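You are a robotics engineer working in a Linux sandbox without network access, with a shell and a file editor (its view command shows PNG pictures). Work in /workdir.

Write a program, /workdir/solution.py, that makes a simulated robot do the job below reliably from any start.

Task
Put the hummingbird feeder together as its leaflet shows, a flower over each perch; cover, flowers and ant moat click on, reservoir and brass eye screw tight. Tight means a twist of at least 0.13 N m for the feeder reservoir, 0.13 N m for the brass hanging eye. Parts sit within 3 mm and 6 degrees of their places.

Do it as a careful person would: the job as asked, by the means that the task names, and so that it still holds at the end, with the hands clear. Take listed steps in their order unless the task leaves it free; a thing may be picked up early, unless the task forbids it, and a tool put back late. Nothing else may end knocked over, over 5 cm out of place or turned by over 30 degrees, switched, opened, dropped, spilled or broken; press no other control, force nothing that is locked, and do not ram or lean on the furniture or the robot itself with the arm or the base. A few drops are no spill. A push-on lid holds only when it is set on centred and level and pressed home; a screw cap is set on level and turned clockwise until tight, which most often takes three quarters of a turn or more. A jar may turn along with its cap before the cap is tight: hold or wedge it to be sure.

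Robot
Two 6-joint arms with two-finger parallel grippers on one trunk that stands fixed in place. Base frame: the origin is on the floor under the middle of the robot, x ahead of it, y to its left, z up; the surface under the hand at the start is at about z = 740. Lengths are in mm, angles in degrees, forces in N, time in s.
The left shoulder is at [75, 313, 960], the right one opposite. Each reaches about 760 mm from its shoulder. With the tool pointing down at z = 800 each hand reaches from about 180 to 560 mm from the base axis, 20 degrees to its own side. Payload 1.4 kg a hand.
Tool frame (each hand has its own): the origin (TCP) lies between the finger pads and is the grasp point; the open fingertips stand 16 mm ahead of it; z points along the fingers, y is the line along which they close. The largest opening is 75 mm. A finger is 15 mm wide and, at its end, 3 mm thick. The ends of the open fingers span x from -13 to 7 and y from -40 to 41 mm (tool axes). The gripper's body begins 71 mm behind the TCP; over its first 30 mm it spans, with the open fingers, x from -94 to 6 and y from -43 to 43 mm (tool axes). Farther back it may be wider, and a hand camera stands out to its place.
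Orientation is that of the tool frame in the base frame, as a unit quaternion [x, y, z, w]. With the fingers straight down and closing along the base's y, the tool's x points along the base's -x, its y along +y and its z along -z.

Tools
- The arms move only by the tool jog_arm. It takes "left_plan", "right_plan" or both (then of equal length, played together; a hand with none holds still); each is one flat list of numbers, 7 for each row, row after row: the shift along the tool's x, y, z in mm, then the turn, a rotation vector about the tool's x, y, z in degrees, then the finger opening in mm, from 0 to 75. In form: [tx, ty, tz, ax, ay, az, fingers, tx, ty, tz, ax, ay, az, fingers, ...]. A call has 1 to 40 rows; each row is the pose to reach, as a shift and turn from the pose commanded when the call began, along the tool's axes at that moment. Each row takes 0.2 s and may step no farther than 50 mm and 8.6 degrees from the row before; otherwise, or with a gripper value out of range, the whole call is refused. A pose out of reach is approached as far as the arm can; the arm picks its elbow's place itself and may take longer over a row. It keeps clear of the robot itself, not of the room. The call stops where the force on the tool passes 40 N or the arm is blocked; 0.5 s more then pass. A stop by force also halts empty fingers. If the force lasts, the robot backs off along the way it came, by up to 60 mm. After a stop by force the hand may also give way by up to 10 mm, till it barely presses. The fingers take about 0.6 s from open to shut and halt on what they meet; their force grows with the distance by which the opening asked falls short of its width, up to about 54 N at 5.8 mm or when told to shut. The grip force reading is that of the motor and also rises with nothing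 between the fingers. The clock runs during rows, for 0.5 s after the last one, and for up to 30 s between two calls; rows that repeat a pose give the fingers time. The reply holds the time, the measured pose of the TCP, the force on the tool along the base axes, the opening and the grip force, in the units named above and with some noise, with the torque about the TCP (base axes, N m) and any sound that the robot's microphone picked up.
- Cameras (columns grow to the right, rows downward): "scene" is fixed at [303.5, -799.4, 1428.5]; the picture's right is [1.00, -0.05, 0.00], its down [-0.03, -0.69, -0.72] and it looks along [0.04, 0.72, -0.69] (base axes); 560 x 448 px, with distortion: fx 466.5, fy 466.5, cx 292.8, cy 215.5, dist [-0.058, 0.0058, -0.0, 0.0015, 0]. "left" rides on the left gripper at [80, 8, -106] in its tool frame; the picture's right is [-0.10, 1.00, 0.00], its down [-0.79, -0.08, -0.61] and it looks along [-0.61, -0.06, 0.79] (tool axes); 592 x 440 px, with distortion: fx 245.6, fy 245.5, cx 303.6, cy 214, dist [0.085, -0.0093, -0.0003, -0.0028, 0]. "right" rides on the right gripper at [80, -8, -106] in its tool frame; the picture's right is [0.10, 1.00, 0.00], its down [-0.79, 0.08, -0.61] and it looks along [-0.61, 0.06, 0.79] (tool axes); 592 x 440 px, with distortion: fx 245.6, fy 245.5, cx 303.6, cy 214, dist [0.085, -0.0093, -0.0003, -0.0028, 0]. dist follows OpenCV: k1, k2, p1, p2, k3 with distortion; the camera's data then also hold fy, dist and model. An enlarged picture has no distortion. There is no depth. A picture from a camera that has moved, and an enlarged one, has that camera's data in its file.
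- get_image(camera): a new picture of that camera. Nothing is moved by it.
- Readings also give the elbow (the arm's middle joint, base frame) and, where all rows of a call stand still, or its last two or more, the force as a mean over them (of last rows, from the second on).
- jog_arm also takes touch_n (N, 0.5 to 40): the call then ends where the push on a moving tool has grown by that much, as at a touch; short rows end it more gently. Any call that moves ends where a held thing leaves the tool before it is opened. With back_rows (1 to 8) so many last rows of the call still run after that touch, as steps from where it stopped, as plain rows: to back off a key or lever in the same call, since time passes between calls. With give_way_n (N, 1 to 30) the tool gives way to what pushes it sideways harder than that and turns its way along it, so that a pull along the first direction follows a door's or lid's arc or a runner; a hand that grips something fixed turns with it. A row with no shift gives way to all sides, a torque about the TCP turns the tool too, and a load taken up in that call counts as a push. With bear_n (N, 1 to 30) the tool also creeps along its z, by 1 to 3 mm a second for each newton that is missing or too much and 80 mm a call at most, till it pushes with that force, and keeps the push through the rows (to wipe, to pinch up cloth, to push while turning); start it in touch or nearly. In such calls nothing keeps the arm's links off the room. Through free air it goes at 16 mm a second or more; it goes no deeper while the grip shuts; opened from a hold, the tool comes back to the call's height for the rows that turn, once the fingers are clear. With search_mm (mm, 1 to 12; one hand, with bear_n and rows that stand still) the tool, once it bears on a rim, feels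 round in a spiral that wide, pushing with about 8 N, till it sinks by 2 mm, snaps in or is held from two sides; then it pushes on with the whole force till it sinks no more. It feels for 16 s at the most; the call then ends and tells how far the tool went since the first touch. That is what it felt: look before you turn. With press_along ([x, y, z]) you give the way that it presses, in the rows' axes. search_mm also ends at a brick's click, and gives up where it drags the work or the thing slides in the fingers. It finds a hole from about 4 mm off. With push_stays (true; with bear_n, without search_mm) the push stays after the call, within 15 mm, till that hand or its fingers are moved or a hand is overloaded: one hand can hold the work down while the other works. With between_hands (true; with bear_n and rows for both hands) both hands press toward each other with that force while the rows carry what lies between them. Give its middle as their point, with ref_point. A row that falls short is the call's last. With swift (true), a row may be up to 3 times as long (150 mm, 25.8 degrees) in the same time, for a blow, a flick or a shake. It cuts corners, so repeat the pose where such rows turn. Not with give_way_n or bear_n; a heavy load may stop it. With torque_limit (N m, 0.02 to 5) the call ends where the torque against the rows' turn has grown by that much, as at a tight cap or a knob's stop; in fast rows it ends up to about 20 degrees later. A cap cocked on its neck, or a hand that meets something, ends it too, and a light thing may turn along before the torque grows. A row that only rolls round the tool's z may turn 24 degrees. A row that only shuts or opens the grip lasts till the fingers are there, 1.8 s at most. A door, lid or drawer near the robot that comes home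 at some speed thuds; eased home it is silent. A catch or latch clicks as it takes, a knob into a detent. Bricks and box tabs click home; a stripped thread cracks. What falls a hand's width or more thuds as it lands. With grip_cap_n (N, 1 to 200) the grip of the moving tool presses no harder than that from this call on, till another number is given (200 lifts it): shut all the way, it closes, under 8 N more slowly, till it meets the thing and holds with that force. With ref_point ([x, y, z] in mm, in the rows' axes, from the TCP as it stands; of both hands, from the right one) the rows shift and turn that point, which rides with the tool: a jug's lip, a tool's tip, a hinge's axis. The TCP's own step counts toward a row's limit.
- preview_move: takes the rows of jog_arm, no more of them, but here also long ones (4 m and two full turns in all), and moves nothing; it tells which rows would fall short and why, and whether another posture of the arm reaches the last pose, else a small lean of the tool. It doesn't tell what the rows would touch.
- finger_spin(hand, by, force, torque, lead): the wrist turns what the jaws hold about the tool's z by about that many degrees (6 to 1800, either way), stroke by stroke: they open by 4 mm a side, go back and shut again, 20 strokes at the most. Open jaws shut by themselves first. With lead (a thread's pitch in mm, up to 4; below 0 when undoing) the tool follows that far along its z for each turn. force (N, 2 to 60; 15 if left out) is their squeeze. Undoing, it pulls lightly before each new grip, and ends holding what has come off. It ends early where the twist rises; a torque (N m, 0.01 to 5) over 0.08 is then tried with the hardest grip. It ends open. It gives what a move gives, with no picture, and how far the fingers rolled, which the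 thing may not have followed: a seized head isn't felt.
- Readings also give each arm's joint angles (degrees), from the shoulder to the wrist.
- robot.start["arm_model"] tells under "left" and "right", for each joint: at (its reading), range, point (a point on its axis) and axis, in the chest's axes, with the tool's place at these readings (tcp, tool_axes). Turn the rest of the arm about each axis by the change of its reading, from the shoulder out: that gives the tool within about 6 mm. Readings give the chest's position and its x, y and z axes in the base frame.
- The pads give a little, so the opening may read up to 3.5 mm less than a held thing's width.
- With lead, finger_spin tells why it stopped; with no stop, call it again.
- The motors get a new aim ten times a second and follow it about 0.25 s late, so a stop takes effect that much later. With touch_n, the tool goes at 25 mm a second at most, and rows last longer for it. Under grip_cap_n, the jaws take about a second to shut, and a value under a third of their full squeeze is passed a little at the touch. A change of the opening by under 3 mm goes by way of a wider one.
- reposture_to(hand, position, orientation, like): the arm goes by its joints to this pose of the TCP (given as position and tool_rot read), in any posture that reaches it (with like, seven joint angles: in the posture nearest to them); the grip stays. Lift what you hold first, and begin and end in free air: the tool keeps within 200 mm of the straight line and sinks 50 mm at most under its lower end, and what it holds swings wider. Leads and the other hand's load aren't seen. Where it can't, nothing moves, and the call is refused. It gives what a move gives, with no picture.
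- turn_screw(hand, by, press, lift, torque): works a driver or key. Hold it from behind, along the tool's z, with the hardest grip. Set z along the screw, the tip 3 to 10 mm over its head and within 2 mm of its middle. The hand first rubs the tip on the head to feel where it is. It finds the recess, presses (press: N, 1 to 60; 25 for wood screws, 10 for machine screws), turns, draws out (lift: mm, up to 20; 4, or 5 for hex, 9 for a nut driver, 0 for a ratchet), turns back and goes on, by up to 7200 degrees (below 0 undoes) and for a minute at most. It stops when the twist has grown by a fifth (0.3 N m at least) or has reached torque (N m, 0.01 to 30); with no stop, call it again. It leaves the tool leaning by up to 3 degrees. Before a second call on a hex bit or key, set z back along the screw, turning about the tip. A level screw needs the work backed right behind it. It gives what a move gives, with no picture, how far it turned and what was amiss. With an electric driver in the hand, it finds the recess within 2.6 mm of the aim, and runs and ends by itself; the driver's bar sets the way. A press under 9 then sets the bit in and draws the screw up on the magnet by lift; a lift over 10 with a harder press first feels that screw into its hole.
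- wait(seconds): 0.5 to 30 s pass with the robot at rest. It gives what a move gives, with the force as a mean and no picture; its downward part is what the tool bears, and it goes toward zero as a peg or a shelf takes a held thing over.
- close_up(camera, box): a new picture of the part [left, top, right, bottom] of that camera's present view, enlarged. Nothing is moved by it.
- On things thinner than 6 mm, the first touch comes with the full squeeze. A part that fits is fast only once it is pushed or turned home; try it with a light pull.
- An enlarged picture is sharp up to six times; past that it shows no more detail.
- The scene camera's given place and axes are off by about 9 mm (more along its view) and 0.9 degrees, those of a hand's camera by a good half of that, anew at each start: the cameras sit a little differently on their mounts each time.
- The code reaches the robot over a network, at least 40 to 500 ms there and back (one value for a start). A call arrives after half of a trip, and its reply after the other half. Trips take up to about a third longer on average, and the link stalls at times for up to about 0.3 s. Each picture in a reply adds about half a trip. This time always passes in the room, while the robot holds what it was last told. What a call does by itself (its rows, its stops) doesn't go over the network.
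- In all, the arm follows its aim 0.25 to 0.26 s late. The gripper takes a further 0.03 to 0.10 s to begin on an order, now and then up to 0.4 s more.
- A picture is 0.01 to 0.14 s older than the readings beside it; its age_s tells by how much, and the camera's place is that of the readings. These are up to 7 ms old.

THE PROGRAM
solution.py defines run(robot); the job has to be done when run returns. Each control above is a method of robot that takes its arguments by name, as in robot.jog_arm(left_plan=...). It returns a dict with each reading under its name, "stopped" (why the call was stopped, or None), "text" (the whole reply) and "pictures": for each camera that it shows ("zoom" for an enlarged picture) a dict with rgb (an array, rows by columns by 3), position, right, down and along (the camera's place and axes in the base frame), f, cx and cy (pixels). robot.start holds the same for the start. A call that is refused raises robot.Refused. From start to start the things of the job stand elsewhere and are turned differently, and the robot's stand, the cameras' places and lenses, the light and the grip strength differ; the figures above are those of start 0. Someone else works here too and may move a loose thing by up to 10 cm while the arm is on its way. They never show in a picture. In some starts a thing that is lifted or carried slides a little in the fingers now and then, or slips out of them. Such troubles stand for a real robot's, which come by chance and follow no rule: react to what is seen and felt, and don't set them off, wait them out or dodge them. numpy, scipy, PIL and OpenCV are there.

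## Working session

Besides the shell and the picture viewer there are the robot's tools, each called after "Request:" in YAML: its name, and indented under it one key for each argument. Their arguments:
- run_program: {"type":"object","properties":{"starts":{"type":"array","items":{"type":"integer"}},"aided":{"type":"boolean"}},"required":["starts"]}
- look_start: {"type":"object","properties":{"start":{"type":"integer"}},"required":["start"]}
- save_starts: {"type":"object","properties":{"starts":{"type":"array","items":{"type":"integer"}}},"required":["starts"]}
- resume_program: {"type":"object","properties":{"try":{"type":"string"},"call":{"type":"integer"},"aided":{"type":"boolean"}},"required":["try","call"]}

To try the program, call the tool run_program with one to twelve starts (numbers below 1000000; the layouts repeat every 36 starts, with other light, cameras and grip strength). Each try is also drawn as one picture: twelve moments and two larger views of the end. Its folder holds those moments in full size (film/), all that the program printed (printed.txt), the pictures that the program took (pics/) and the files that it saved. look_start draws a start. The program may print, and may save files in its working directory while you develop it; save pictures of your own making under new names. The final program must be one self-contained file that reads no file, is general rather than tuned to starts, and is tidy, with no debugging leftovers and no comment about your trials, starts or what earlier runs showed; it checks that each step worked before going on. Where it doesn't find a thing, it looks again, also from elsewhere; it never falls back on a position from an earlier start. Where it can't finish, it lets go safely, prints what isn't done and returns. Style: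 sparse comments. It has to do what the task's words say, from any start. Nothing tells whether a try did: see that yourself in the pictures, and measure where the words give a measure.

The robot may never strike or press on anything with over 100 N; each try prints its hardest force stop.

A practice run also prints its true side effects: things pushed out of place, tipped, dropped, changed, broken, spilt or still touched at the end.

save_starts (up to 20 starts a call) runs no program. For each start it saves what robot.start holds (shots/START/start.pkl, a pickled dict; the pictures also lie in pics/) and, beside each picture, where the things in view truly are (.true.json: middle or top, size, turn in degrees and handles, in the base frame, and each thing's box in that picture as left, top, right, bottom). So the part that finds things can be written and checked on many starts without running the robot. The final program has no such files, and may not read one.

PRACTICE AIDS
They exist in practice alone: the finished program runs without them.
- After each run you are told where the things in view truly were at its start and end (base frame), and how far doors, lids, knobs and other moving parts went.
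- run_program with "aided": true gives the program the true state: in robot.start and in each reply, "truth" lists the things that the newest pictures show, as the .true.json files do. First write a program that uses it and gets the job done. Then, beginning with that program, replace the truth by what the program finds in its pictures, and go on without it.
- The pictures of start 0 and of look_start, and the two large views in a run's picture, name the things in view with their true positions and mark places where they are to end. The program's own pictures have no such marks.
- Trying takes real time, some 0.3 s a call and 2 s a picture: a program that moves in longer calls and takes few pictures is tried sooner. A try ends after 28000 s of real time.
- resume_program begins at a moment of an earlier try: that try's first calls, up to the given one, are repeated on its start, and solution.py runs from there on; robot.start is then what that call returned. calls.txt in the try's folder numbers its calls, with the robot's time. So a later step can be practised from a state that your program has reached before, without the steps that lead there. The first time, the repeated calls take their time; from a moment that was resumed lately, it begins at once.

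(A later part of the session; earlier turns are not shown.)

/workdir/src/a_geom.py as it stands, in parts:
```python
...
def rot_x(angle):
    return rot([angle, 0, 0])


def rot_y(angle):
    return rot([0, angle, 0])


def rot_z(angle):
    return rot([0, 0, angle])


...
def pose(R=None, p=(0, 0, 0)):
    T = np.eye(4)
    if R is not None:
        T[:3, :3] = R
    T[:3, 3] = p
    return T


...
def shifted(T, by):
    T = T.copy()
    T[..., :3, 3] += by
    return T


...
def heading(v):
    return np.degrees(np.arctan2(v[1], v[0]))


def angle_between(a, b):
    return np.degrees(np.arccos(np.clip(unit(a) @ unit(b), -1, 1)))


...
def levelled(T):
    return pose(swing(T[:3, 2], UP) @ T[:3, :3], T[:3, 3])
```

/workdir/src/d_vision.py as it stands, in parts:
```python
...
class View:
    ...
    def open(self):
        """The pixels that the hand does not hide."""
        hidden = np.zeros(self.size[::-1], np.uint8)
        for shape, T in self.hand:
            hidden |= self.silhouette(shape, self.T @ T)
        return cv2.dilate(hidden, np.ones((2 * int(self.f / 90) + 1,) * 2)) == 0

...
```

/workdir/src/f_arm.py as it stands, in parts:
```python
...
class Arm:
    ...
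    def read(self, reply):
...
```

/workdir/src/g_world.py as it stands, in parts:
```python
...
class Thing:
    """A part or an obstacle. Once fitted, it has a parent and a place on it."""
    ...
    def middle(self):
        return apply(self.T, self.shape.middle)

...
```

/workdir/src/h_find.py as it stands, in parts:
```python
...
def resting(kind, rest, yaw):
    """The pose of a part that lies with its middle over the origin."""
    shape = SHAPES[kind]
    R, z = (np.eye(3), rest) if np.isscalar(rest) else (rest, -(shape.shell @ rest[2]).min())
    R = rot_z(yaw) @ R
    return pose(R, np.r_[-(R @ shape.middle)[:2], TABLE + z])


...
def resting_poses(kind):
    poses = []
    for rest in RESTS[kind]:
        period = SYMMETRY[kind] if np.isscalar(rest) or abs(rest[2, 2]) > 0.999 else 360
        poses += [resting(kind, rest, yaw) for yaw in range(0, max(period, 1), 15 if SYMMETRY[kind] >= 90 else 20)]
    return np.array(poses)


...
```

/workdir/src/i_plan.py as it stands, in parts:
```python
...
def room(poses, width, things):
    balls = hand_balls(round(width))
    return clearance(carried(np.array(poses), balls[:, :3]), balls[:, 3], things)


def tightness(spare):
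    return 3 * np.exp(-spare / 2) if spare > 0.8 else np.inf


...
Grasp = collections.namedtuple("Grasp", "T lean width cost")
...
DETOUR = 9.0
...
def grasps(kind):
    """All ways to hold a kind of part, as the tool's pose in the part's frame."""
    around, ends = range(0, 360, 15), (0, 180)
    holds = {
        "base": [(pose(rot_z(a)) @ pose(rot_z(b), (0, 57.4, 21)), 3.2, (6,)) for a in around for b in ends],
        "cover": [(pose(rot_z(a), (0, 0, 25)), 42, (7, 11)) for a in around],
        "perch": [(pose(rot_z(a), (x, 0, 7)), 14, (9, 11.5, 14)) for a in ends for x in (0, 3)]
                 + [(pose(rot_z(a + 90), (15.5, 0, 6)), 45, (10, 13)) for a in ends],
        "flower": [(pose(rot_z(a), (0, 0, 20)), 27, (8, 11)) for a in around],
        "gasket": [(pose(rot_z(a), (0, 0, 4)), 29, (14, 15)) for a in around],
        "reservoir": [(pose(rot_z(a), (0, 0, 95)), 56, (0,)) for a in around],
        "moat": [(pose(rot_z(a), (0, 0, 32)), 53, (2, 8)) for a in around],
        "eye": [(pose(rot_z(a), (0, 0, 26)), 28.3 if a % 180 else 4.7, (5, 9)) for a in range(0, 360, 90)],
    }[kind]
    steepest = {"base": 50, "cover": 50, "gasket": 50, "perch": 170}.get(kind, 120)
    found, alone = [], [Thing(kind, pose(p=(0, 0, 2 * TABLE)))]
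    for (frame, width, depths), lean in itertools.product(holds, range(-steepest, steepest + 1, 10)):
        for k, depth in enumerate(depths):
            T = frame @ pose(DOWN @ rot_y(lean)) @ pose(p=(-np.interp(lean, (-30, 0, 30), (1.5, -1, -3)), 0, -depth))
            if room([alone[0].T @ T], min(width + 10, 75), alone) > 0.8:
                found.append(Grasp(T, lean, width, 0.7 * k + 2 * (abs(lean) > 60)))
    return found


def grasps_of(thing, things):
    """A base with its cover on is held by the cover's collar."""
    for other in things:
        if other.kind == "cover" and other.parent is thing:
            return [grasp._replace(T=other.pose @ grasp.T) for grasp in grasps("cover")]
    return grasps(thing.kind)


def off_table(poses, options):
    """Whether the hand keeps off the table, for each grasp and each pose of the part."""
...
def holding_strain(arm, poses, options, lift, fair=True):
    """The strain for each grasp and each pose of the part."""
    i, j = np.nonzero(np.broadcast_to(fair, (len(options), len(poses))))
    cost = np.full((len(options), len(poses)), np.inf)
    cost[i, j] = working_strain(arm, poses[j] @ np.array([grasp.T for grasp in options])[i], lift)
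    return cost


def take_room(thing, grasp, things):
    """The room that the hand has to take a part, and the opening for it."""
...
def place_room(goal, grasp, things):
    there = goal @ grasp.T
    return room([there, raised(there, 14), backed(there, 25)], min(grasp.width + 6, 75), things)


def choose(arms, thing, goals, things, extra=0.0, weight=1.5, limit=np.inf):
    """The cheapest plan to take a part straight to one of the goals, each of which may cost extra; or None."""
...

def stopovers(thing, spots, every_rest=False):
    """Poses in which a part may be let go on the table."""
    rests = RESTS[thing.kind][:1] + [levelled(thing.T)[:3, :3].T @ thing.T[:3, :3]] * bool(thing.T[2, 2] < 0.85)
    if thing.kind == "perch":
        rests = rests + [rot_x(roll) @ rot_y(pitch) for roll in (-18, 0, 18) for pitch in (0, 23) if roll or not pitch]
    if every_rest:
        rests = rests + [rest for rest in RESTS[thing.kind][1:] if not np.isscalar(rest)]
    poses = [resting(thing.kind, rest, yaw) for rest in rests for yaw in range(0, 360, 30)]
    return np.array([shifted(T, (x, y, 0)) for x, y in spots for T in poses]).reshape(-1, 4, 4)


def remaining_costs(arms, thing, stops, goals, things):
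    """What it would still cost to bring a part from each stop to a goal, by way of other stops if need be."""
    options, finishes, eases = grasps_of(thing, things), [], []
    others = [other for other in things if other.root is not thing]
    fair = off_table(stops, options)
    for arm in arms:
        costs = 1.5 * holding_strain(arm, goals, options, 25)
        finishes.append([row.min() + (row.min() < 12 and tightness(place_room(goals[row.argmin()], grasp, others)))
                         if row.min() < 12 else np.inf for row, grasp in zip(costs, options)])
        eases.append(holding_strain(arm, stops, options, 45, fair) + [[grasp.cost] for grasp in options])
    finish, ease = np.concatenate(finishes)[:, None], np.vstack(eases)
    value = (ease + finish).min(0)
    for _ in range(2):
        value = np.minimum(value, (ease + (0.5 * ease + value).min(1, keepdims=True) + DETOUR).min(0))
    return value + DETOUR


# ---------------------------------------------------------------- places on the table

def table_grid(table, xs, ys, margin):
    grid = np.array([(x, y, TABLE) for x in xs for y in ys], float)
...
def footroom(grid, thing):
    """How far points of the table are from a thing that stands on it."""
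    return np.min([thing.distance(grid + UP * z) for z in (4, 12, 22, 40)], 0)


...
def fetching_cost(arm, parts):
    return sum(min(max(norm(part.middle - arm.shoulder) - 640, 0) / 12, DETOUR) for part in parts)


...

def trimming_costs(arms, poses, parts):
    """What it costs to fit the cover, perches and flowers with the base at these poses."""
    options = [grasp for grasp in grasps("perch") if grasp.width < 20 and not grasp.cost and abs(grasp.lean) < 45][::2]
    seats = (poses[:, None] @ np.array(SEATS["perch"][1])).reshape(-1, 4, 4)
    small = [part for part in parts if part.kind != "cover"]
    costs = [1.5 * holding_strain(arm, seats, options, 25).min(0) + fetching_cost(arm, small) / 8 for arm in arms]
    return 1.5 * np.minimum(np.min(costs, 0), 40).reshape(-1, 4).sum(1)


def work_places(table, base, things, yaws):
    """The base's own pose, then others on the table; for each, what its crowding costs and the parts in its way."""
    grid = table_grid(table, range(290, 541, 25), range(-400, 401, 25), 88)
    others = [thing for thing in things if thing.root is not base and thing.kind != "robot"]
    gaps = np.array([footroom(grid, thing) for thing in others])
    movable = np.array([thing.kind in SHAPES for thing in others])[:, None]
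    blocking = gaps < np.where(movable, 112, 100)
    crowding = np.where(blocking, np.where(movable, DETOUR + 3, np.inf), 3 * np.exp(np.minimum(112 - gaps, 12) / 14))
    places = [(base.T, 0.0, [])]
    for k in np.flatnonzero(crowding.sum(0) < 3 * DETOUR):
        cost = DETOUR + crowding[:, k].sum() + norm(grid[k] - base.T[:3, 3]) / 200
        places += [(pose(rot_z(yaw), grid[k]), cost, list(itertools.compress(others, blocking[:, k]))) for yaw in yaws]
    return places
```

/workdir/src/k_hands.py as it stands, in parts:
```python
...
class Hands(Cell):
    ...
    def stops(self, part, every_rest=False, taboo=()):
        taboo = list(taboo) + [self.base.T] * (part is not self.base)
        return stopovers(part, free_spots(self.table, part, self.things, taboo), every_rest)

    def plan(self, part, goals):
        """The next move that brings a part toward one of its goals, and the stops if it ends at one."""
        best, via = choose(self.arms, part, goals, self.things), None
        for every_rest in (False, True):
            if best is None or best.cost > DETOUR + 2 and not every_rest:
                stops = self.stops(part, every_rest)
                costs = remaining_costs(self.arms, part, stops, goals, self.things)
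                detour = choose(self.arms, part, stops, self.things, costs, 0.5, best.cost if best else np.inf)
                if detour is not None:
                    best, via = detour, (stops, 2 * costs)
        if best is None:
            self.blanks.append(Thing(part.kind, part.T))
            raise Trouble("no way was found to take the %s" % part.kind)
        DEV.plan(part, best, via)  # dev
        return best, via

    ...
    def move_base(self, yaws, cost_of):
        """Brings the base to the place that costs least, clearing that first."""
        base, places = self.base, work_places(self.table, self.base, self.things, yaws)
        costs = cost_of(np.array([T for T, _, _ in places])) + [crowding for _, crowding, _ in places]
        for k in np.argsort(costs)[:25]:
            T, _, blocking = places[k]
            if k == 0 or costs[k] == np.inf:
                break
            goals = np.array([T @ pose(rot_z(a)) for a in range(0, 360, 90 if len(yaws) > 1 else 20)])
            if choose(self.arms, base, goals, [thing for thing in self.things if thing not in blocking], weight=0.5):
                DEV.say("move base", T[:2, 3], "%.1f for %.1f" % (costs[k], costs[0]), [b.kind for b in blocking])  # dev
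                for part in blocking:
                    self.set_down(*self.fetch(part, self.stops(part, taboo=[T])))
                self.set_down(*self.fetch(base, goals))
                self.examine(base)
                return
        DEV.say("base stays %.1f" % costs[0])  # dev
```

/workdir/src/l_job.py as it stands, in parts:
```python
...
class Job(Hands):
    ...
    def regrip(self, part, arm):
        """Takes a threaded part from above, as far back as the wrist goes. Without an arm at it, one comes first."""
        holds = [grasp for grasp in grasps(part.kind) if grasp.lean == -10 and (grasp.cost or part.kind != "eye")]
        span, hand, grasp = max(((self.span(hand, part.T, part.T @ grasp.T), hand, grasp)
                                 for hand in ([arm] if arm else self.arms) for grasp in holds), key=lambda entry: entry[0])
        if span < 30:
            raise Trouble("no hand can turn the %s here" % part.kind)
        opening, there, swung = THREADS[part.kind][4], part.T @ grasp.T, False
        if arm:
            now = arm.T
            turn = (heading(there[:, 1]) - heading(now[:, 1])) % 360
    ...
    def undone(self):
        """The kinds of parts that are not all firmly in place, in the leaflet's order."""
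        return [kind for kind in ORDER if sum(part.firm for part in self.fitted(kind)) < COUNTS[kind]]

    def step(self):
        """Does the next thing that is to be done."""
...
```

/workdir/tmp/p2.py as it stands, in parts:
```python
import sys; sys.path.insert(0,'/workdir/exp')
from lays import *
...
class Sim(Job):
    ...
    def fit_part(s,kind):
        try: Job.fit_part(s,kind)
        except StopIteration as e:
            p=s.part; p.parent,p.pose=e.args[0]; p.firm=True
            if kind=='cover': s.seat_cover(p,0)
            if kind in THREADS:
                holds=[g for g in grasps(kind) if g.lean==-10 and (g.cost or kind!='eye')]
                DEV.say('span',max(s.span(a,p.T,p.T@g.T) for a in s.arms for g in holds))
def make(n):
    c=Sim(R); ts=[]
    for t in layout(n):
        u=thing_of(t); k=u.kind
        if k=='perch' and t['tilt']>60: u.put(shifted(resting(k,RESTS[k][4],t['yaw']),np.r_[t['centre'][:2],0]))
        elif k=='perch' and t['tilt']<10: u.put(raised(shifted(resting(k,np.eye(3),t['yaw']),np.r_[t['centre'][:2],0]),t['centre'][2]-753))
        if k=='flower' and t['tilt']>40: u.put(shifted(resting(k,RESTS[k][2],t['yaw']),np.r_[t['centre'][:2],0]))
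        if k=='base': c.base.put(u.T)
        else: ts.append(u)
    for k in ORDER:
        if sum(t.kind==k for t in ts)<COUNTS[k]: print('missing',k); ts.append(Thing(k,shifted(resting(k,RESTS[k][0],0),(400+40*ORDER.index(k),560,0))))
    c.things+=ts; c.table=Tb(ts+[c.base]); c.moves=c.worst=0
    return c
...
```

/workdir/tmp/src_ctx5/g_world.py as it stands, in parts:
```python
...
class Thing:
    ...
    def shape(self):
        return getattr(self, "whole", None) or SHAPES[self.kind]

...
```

```bash
cd /workdir; cat > exp/ed.py <<'E'
def sub(f,a,b,n=1):
    f='/workdir/'+f if not f.startswith('/') else f
    s=open(f).read(); assert s.count(a)>=1,('missing',f,a); assert n==0 or s.count(a)==n,('count',s.count(a),a); open(f,'w').write(s.replace(a,b))
def cut(f,a,b,new):
    """replaces from the start of a up to (not including) b"""
    f='/workdir/'+f; s=open(f).read(); i=s.index(a); j=s.index(b,i+1) if b else len(s); open(f,'w').write(s[:i]+new+s[j:])
E
python3 - <<'E'
import sys; sys.path.insert(0,'/workdir/exp')
from ed import *
cut('src/i_plan.py','''    holds = {
        "base"''','def grasps_of','''    # Per hold: where the pads meet the part, its width there, the depths in the fingers, and a cost.
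    holds = {
        "base": [(pose(rot_z(a)) @ pose(rot_z(b), (0, 57.4, 21)), 3.2, (6,), 0) for a in around for b in ends],
        "cover": [(pose(rot_z(a), (0, 0, 25)), 42, (7, 11), 0) for a in around],
        "perch": [(pose(rot_z(a), (x, 0, 7)), 14, (12, 15), x * x / 50) for a in ends for x in (1, 4.5, 7.5)]
                 + [(pose(rot_z(a + 90), (0, y, 10.5)), 14, (13, 16), 2.5) for a in ends for y in (-3, 3)]
                 + [(pose(rot_z(a + 90), (15.5, 0, 6)), 45, (10, 13), 1) for a in ends],
        "flower": [(pose(rot_z(a), (0, 0, 20)), 27, (8, 11), 0) for a in around],
        "gasket": [(pose(rot_z(a), (0, 0, 4)), 29, (14, 15), 0) for a in around],
        "reservoir": [(pose(rot_z(a), (0, 0, 95)), 56, (0,), 0) for a in around],
        "moat": [(pose(rot_z(a), (0, 0, 32)), 53, (2, 8), 0) for a in around],
        "eye": [(pose(rot_z(a), (0, 0, 26)), 28.3 if a % 180 else 4.7, (9, 5), 0) for a in range(0, 360, 90)],
    }[kind]
    steepest = {"base": 50, "cover": 50, "gasket": 50, "perch": 170}.get(kind, 120)
    found, alone = [], [Thing(kind, pose(p=(0, 0, 2 * TABLE)))]
    for (frame, width, depths, cost), lean in itertools.product(holds, range(-steepest, steepest + 1, 10)):
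        for k, depth in enumerate(depths):
            T = frame @ pose(DOWN @ rot_y(lean)) @ pose(p=(-np.interp(lean, (-30, 0, 30), (1.5, -1, -3)), 0, -depth))
            if room([alone[0].T @ T], min(width + 10, 75), alone) > 0.8:
                found.append(Grasp(T, lean, width, cost + 0.7 * k + 2 * (abs(lean) > 60)))
    return found


''')
cut('src/i_plan.py','def stopovers','def remaining_costs','''def stopovers(thing, spots, every_rest=False):
    """Poses in which a part may be let go on the table, and for each the index of the one that it then falls into."""
    rests = RESTS[thing.kind][:1] + [levelled(thing.T)[:3, :3].T @ thing.T[:3, :3]] * bool(thing.T[2, 2] < 0.85)
    if every_rest:
        rests += [rest for rest in RESTS[thing.kind][1:] if not np.isscalar(rest)]
    stable = len(rests)
    if thing.kind == "perch":
        rests += [rot_x(roll) @ rot_y(pitch) for roll in (-18, 0, 18) for pitch in (0, 23) if roll or not pitch]
    poses = [shifted(resting(thing.kind, rest, yaw), (x, y, 0)) for rest in rests for x, y in spots for yaw in range(0, 360, 30)]
    index, each = np.arange(len(poses)), max(12 * len(spots), 1)
    return np.array(poses).reshape(-1, 4, 4), np.where(index < stable * each, index, index % each)


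''')
sub('src/i_plan.py','def remaining_costs(arms, thing, stops, goals, things):','def remaining_costs(arms, thing, stops, falls, goals, things):')
cut('src/i_plan.py','''        finishes.append(''','''

# ---------------------------------------------------------------- places''','''        finishes.append([row.min() + tightness(place_room(goals[row.argmin()], grasp, others)) if row.min() < 15 else np.inf
                         for row, grasp in zip(costs, options)])
        eases.append(holding_strain(arm, stops, options, 55, fair) + [[grasp.cost] for grasp in options])
    finish, ease = np.concatenate(finishes)[:, None], np.vstack(eases)
    value = (ease + finish).min(0)[falls]
    for _ in range(2):
        value = np.minimum(value, (ease + (0.5 * ease + value).min(1, keepdims=True, initial=np.inf) + DETOUR).min(0)[falls])
    return value + DETOUR
''')
cut('src/i_plan.py','def trimming_costs','def work_places','''def trimming_costs(arms, poses, parts):
    """What it costs to fit the perches and flowers with the base at these poses."""
    base, options = Thing("base", pose(p=(0, 0, TABLE))), {}
    feeder = [base, Thing("cover", base.T @ SEATS["cover"][1][0])]
    for grasp in itertools.compress(grasps("perch"), off_table(resting_poses("perch")[:1], grasps("perch"))):
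        if place_room(base.T @ SEATS["perch"][1][0], grasp, feeder) > 1.5:
            options[grasp.lean, grasp.T[1, 1] > 0] = grasp
    seats = (poses[:, None] @ np.array(SEATS["perch"][1])).reshape(-1, 4, 4)
    costs = [1.5 * holding_strain(arm, seats, list(options.values()), 25).min(0) + fetching_cost(arm, parts) / 5
             for arm in arms]
    return 1.3 * np.minimum(np.min(costs, 0), 40).reshape(-1, 4).sum(1)


''')
sub('src/k_hands.py','''                stops = self.stops(part, every_rest)
                costs = remaining_costs(self.arms, part, stops, goals, self.things)''','''                stops, falls = self.stops(part, every_rest)
                costs = remaining_costs(self.arms, part, stops, falls, goals, self.things)''')
sub('src/k_hands.py','''                stops = self.stops(part, every_rest)
                goal =''','''                stops = self.stops(part, every_rest)[0]
                goal =''')
sub('src/k_hands.py','self.stops(part, taboo=[T])','self.stops(part, taboo=[T])[0]')
sub('src/l_job.py','''grasp.lean == -10 and (grasp.cost or part.kind != "eye")]''','grasp.lean == -10 and not grasp.cost]')
sub('tmp/p2.py',"(g.cost or kind!='eye')","not g.cost"); sub('tmp/p2.py','RESTS[k][4]','RESTS[k][5]')
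E
(python3 tmp/p2.py 0 1 2 3 4 5 6 7 8 9 > tmp/o1.txt 2>&1 &  python3 tmp/p2.py 10 11 12 13 14 15 16 17 18 19 > tmp/o2.txt 2>&1; wait); cat tmp/o1.txt tmp/o2.txt
```

```text
0 moves 17 worst lean 50 cpu 21 [365. 125.]
1 moves 16 worst lean 50 cpu 11 [415. 125.]
2 moves 14 worst lean 40 cpu 8 [315.   0.]
3 TROUBLE no way was found to take the flower
3 moves 7 worst lean 20 cpu 27 [402.   4.]
4 TROUBLE no way was found to take the flower
4 moves 8 worst lean 40 cpu 26 [537. -82.]
5 moves 19 worst lean 40 cpu 18 [365. 150.]
6 moves 15 worst lean 30 cpu 13 [315.  50.]
7 TROUBLE no way was found to take the flower
7 moves 8 worst lean 30 cpu 17 [488. -39.]
8 moves 19 worst lean 30 cpu 20 [390. 100.]
9 TROUBLE loop
9 moves 9 worst lean 30 cpu 18 [487. -64.]
10 moves 16 worst lean 20 cpu 21 [315.  50.]
missing flower
11 TROUBLE no way was found to take the perch
11 moves 7 worst lean 20 cpu 18 [321.  63.]
12 moves 16 worst lean 30 cpu 15 [365.  25.]
13 moves 17 worst lean 50 cpu 24 [415. 325.]
14 TROUBLE no way was found to take the flower
14 moves 7 worst lean 30 cpu 32 [458.  27.]
15 moves 16 worst lean 60 cpu 15 [390. 175.]
16 moves 14 worst lean 40 cpu 19 [362.  79.]
17 TROUBLE no way was found to take the perch
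17 moves 8 worst lean 40 cpu 14 [440. 150.]
18 TROUBLE no way was found to take the flower
18 moves 8 worst lean 20 cpu 23 [392.  95.]
19 moves 15 worst lean 40 cpu 11 [365.  50.]
```

```bash
cd /workdir; cat > tmp/p4.py <<'E'
import sys; sys.path.insert(0,'/workdir/tmp')
from p2 import *
for n in map(int,sys.argv[1:]):
    c=make(n); DEV.out=open(os.devnull,'w'); last=[]
    old=c.plan
    def plan(part,goals): last[:]=[part]; return old(part,goals)
    c.plan=plan
    try:
        while c.undone(): c.step()
    except Trouble as e:
        p=last[0]; opts=grasps(p.kind); fair=off_table(p.T[None],opts)
        near=sorted((round(float(footroom(np.array([[*p.middle[:2],TABLE]]),t)[0])),t.kind) for t in c.things if t is not p)[:2]
        st=np.min([holding_strain(a,p.T[None],opts,55,fair)[:,0] for a in c.arms],0); ok=np.flatnonzero(np.isfinite(st))
        rs=sorted(((take_room(p,opts[i],c.things)[0],st[i],opts[i].lean,opts[i].width) for i in ok),reverse=True)[:3]
        print(n,e,p.middle,'tilt %.0f yaw %.0f'%(angle_between(p.T[:3,2],UP),heading(p.T[:,0])),near,'fair',fair.sum(),'reach',len(ok),np.array(rs).ravel())
E
(python3 tmp/p4.py 3 4 7 9 > tmp/o1.txt 2>&1 &  python3 tmp/p4.py 11 14 17 18 > tmp/o2.txt 2>&1; wait); cat tmp/o1.txt tmp/o2.txt; grep -v ==== tmp/plan_9.txt; grep -v ==== tmp/plan_5.txt;  grep -v ==== tmp/plan_13.txt
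```

```text
3 no way was found to take the flower [ 419.   -201.    748.85] tilt 58 yaw -138 [(11, 'board'), (120, 'perch')] fair 93 reach 35 [-4.21  2.13 70.   27.   -4.3   0.49 60.   27.   -5.17  0.45 50.   27.  ]
4 no way was found to take the flower [ 405.   -421.    748.85] tilt 58 yaw -4 [(15, 'board'), (83, 'flower')] fair 93 reach 39 [  -3.13    3.77 -100.     27.     -3.93    0.3   -70.     27.     -3.95    4.1  -100.     27.  ]
7 no way was found to take the flower [ 580.   -385.    748.85] tilt 58 yaw 86 [(23, 'board'), (258, 'perch')] fair 93 reach 28 [ -0.78   0.38 -60.    27.    -0.8    0.42  60.    27.    -1.22   0.58  50.    27.  ]
9 loop [ 305.  -140.   746.9] tilt 23 yaw 150 [(72, 'board'), (76, 'flower')] fair 136 reach 102 [ 7.33  1.71 50.   14.    7.33  1.69 50.   14.    7.33  1.69 50.   14.  ]
missing flower
11 no way was found to take the perch [ 253. -241.  747.] tilt 23 yaw 105 [(67, 'board'), (95, 'robot')] fair 136 reach 120 [  7.33   8.43 -20.    14.     7.33   8.38 -20.    14.     7.33   8.35 -20.    14.  ]
14 no way was found to take the flower [ 372.   -108.    748.85] tilt 58 yaw 44 [(9, 'board'), (94, 'flower')] fair 93 reach 67 [ -0.8    1.39 -60.    27.    -2.96   0.93 -50.    27.    -3.08   0.97 -50.    27.  ]
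17 no way was found to take the perch [ 711. -305.  747.] tilt 23 yaw 52 [(91, 'board'), (273, 'flower')] fair 136 reach 0 []
18 no way was found to take the flower [ 189. -256.  750.] tilt 0 yaw 22 [(40, 'robot'), (81, 'board')] fair 480 reach 274 [-0.83  1.91 30.   27.   -1.03  1.93 30.   27.   -1.73  1.92 30.   27.  ]
[0 0s 163c] base stays 17.1
[0 0s 163c] plan cover [338. 158. 756.] tilt 0 cost 4.6 left lean -20 w 42 open 64 tool 20 > 20 
[0 0s 163c] plan perch [ 268. -168.  747.] tilt 23 cost 2.2 right lean 0 w 14 open 36 tool 23 > 0 
[0 0s 163c] plan perch [ 531. -361.  747.] tilt 23 cost 4.5 right lean -30 w 14 open 36 tool 7 > 30 
[0 0s 167c] plan perch [ 254. -292.  747.] tilt 23 cost 11.4 right lean 30 w 14 open 36 tool 7 > 7 VIA [ 312. -153.]
[0 0s 167c] plan perch [ 305. -140.  747.] tilt 23 cost 2.2 right lean -10 w 14 open 36 tool 13 > 10 
[0 0s 170c] plan perch [ 295. -450.  759.] tilt 90 cost 31.5 right lean 90 w 45 open 59 tool 13 > 13 VIA [ 260. -438.]
[0 0s 173c] plan perch [ 275. -440.  759.] tilt 90 cost 20.0 right lean 50 w 45 open 59 tool 42 > 32 VIA [ 291. -440.]
[0 0s 177c] plan perch [ 275. -440.  747.] tilt 23 cost 12.9 right lean 30 w 14 open 36 tool 7 > 7 VIA [ 318. -147.]
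[0 0s 180c] plan perch [ 305. -140.  747.] tilt 23 cost 12.7 right lean 20 w 14 open 36 tool 3 > 3 VIA [ 318. -147.]
[0 0s 95c] move base [ 365. -400.] 42.8 for 45.9 ['flower']
[0 0s 96c] plan flower [ 392. -349.  750.] tilt 0 cost 0.1 right lean 0 w 27 open 49 tool 0 > 0 
[0 0s 96c] plan base [528. 137. 754.] tilt 0 cost 9.3 right lean -40 w 3.2 open 25.2 tool 40 > 40 
[0 0s 98c] plan cover [417. 341. 756.] tilt 0 cost 17.3 left lean 0 w 42 open 64 tool 0 > 0 VIA [500. 115.]
[0 0s 98c] plan cover [500. 115. 756.] tilt 0 cost 8.1 right lean -30 w 42 open 64 tool 30 > 30 
[0 0s 99c] plan perch [ 518. -357.  747.] tilt 23 cost 3.6 right lean 0 w 14 open 36 tool 23 > 0 
[0 0s 99c] plan perch [ 342. -191.  747.] tilt 23 cost 3.6 right lean 0 w 14 open 36 tool 23 > 0 
[0 0s 99c] plan perch [359. -43. 747.] tilt 23 cost 2.5 right lean -10 w 14 open 36 tool 13 > 10 
[0 0s 101c] plan perch [637. -58. 747.] tilt 23 cost 15.6 right lean -20 w 14 open 36 tool 43 > 20 VIA [ 358. -213.]
[0 0s 101c] plan perch [ 350. -200.  747.] tilt 23 cost 1.9 right lean 0 w 14 open 36 tool 23 > 0 
[0 0s 103c] plan flower [ 320. -125.  750.] tilt 0 cost 0.8 right lean 0 w 27 open 49 tool 0 > 0 
[0 0s 104c] plan flower [ 396. -118.  750.] tilt 0 cost 0.8 right lean 0 w 27 open 49 tool 0 > 0 
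[0 0s 105c] plan flower [351.  14. 750.] tilt 0 cost 0.8 right lean 0 w 27 open 49 tool 0 > 0 
[0 0s 106c] plan flower [627.   6. 750.] tilt 0 cost 9.9 right lean -40 w 27 open 49 tool 40 > 40 
[0 0s 110c] move base [365. 150.] 23.8 for 27.2 ['reservoir']
[0 0s 110c] plan reservoir [354. 158. 802.] tilt 0 cost 0.2 left lean 0 w 56 open 75 tool 0 > 0 
[0 0s 111c] plan base [ 365. -400.  767.] tilt 0 cost 6.3 right lean -20 w 42 open 64 tool 20 > 20 
[0 0s 112c] plan gasket [494. 502. 743.] tilt 0 cost 2.0 left lean 0 w 29 open 51 tool 0 > 0 
[0 0s 112c] base stays 0.0
[0 0s 112c] plan reservoir [335. 355. 802.] tilt 0 cost 0.3 left lean 0 w 56 open 75 tool 0 > 0 
[0 0s 112c] span 220
[0 0s 112c] base stays 0.0
[0 0s 112c] plan moat [461. 594. 761.] tilt 0 cost 0.9 left lean -10 w 53 open 75 tool 10 > 10 
[0 0s 112c] base stays 0.0
[0 0s 112c] plan eye [640. 432. 761.] tilt 0 cost 5.5 left lean -30 w 28.3 open 50.3 tool 30 > 30 
[0 0s 113c] span 200
[0 0s 55c] base stays 48.0
[0 0s 55c] plan cover [440. 344. 756.] tilt 0 cost 1.3 left lean 0 w 42 open 64 tool 0 > 0 
[0 0s 55c] plan perch [388.  27. 747.] tilt 23 cost 4.6 left lean -30 w 14 open 36 tool 7 > 30 
[0 0s 62c] plan perch [ 661. -211.  747.] tilt 23 cost 17.2 right lean -60 w 14 open 36 tool 37 > 37 VIA [365. -80.]
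[0 0s 67c] plan perch [365. -65. 747.] tilt 23 cost 13.0 right lean -20 w 14 open 36 tool 3 > 3 VIA [372. -78.]
[0 0s 67c] plan perch [365. -65. 747.] tilt 23 cost 3.9 left lean 0 w 14 open 36 tool 23 > 0 
[0 0s 73c] plan perch [ 703. -343.  747.] tilt 23 cost 22.0 right lean -70 w 14 open 36 tool 47 > 47 VIA [358. -78.]
[0 0s 73c] plan perch [365. -65. 747.] tilt 23 cost 4.1 left lean 0 w 14 open 36 tool 23 > 0 
[0 0s 73c] plan perch [ 456. -423.  747.] tilt 23 cost 7.0 right lean -20 w 14 open 36 tool 43 > 20 
[0 0s 73c] plan flower [645. -45. 750.] tilt 0 cost 9.4 right lean -40 w 27 open 49 tool 40 > 40 
[0 0s 74c] plan flower [ 381. -159.  750.] tilt 0 cost 3.5 right lean 10 w 27 open 49 tool 10 > 10 
[0 0s 75c] plan flower [ 351. -287.  750.] tilt 0 cost 8.7 right lean -30 w 27 open 49 tool 30 > 30 
[0 0s 76c] plan flower [ 337. -376.  750.] tilt 0 cost 8.8 right lean -30 w 27 open 49 tool 30 > 30 
[0 0s 76c] move base [415. 325.] 13.4 for inf []
[0 0s 77c] plan base [515.  50. 767.] tilt 0 cost 2.5 left lean 10 w 42 open 64 tool 10 > 10 
[0 0s 77c] plan gasket [641. 154. 743.] tilt 0 cost 8.0 left lean -30 w 29 open 51 tool 30 > 30 
[0 0s 77c] base stays 2.5
[0 0s 78c] plan reservoir [381. 121. 802.] tilt 0 cost 0.3 left lean 0 w 56 open 75 tool 0 > 0 
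[0 0s 78c] span 220
[0 0s 78c] base stays 2.5
[0 0s 78c] plan moat [560. 428. 761.] tilt 0 cost 1.4 left lean 10 w 53 open 75 tool 10 > 10 
[0 0s 78c] base stays 2.5
[0 0s 79c] plan eye [632.  17. 761.] tilt 0 cost 13.4 left lean -50 w 4.7 open 26.7 tool 50 > 50 
[0 0s 79c] span 180
```

```bash
cd /workdir; cat > tmp/p5.py <<'E'
import sys; sys.path.insert(0,'/workdir/tmp')
from p2 import *
for n in map(int,sys.argv[1:]):
    c=make(n); DEV.out=open(os.devnull,'w'); last=[]
    old=c.plan
    def plan(part,goals): last[:]=[part,goals]; return old(part,goals)
    c.plan=plan
    try:
        while c.undone(): c.step()
    except Trouble as e:
        p,goals=last; opts=grasps(p.kind); oth=[t for t in c.things if t is not p]
        print(n,goals[0][:3,3],heading(goals[0][:,0]),[(t.kind,t.middle.round()) for t in oth if t.shape and not t.parent and norm(t.middle-goals[0][:3,3])<200])
        us=off_table(resting_poses('perch')[:1],opts)[:,0]
        for a in c.arms:
            st=holding_strain(a,goals,opts,25)[:,0]
            print(a.hand,sorted((round(st[i],1),round(place_room(goals[0],opts[i],oth),1),opts[i].lean,round(heading(opts[i].T[:,1])),bool(us[i])) for i in np.flatnonzero(np.isfinite(st)) if place_room(goals[0],opts[i],oth)>-1)[:7])
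        d=choose(c.arms,p,goals,c.things); print('direct',d and d.cost)
E
(python3 tmp/p5.py 9 > tmp/o1.txt 2>&1 &  python3 tmp/p5.py 11 > tmp/o2.txt 2>&1; wait); cat tmp/o1.txt tmp/o2.txt | sed 's/np.float64//g'
```

```text
9 [ 428.48 -100.56  756.5 ] -148.0 [('base', array([487., -64., 767.])), ('flower', array([324., -52., 750.])), ('flower', array([315.,  26., 750.])), ('flower', array([263., -57., 750.]))]
left []
right [((0.0), (1.1), 0, -90, True), ((0.1), (0.3), 0, -90, True), ((0.1), (0.3), 0, -90, True), ((0.1), (3.3), 0, -90, True), ((0.2), (0.7), -10, -90, True), ((0.2), (1.0), -10, -90, True), ((0.2), (1.7), -10, -90, True)]
direct None
missing flower
11 [255.01  42.83 756.5 ] -163.0 [('base', array([321.,  63., 767.]))]
left [((0.2), (-0.4), 10, -90, True), ((0.2), (0.7), 10, -90, True)]
right [((0.3), (0.7), 10, -90, True), ((0.4), (-0.4), 10, -90, True)]
direct None
```

```bash
cd /workdir; ls runs | grep 011; python3 - <<'E'
import cv2,glob,numpy as np
ims=[]
for r in ('011_start39','011_start40','011_start43','011_start50'):
    fs=sorted(glob.glob('runs/%s/pics/*_right.png'%r))
    if not fs: continue
    fs=[f for f in fs if not f.split('/')[-1].startswith('000')]
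    row=[cv2.imread(f) for f in fs]; row=[i[:260] for i in row if i.shape[:2]==(440,592)]
    ims.append(np.hstack([row[0],row[-1] if len(row)<6 else row[6],row[1]]) if len(row)>6 else np.hstack(row[:3]))
cv2.imwrite('tmp/m.png',np.clip(np.vstack(ims)*1.3,0,255))
E
```

```text
011_start36
011_start37
011_start39
011_start40
011_start41
011_start42
011_start43
011_start46
011_start48
011_start53
011_start54
011_start55[ WARN:0@0.671] global loadsave.cpp:1063 imwrite_ Unsupported depth image for selected encoder is fallbacked to CV_8U.
```

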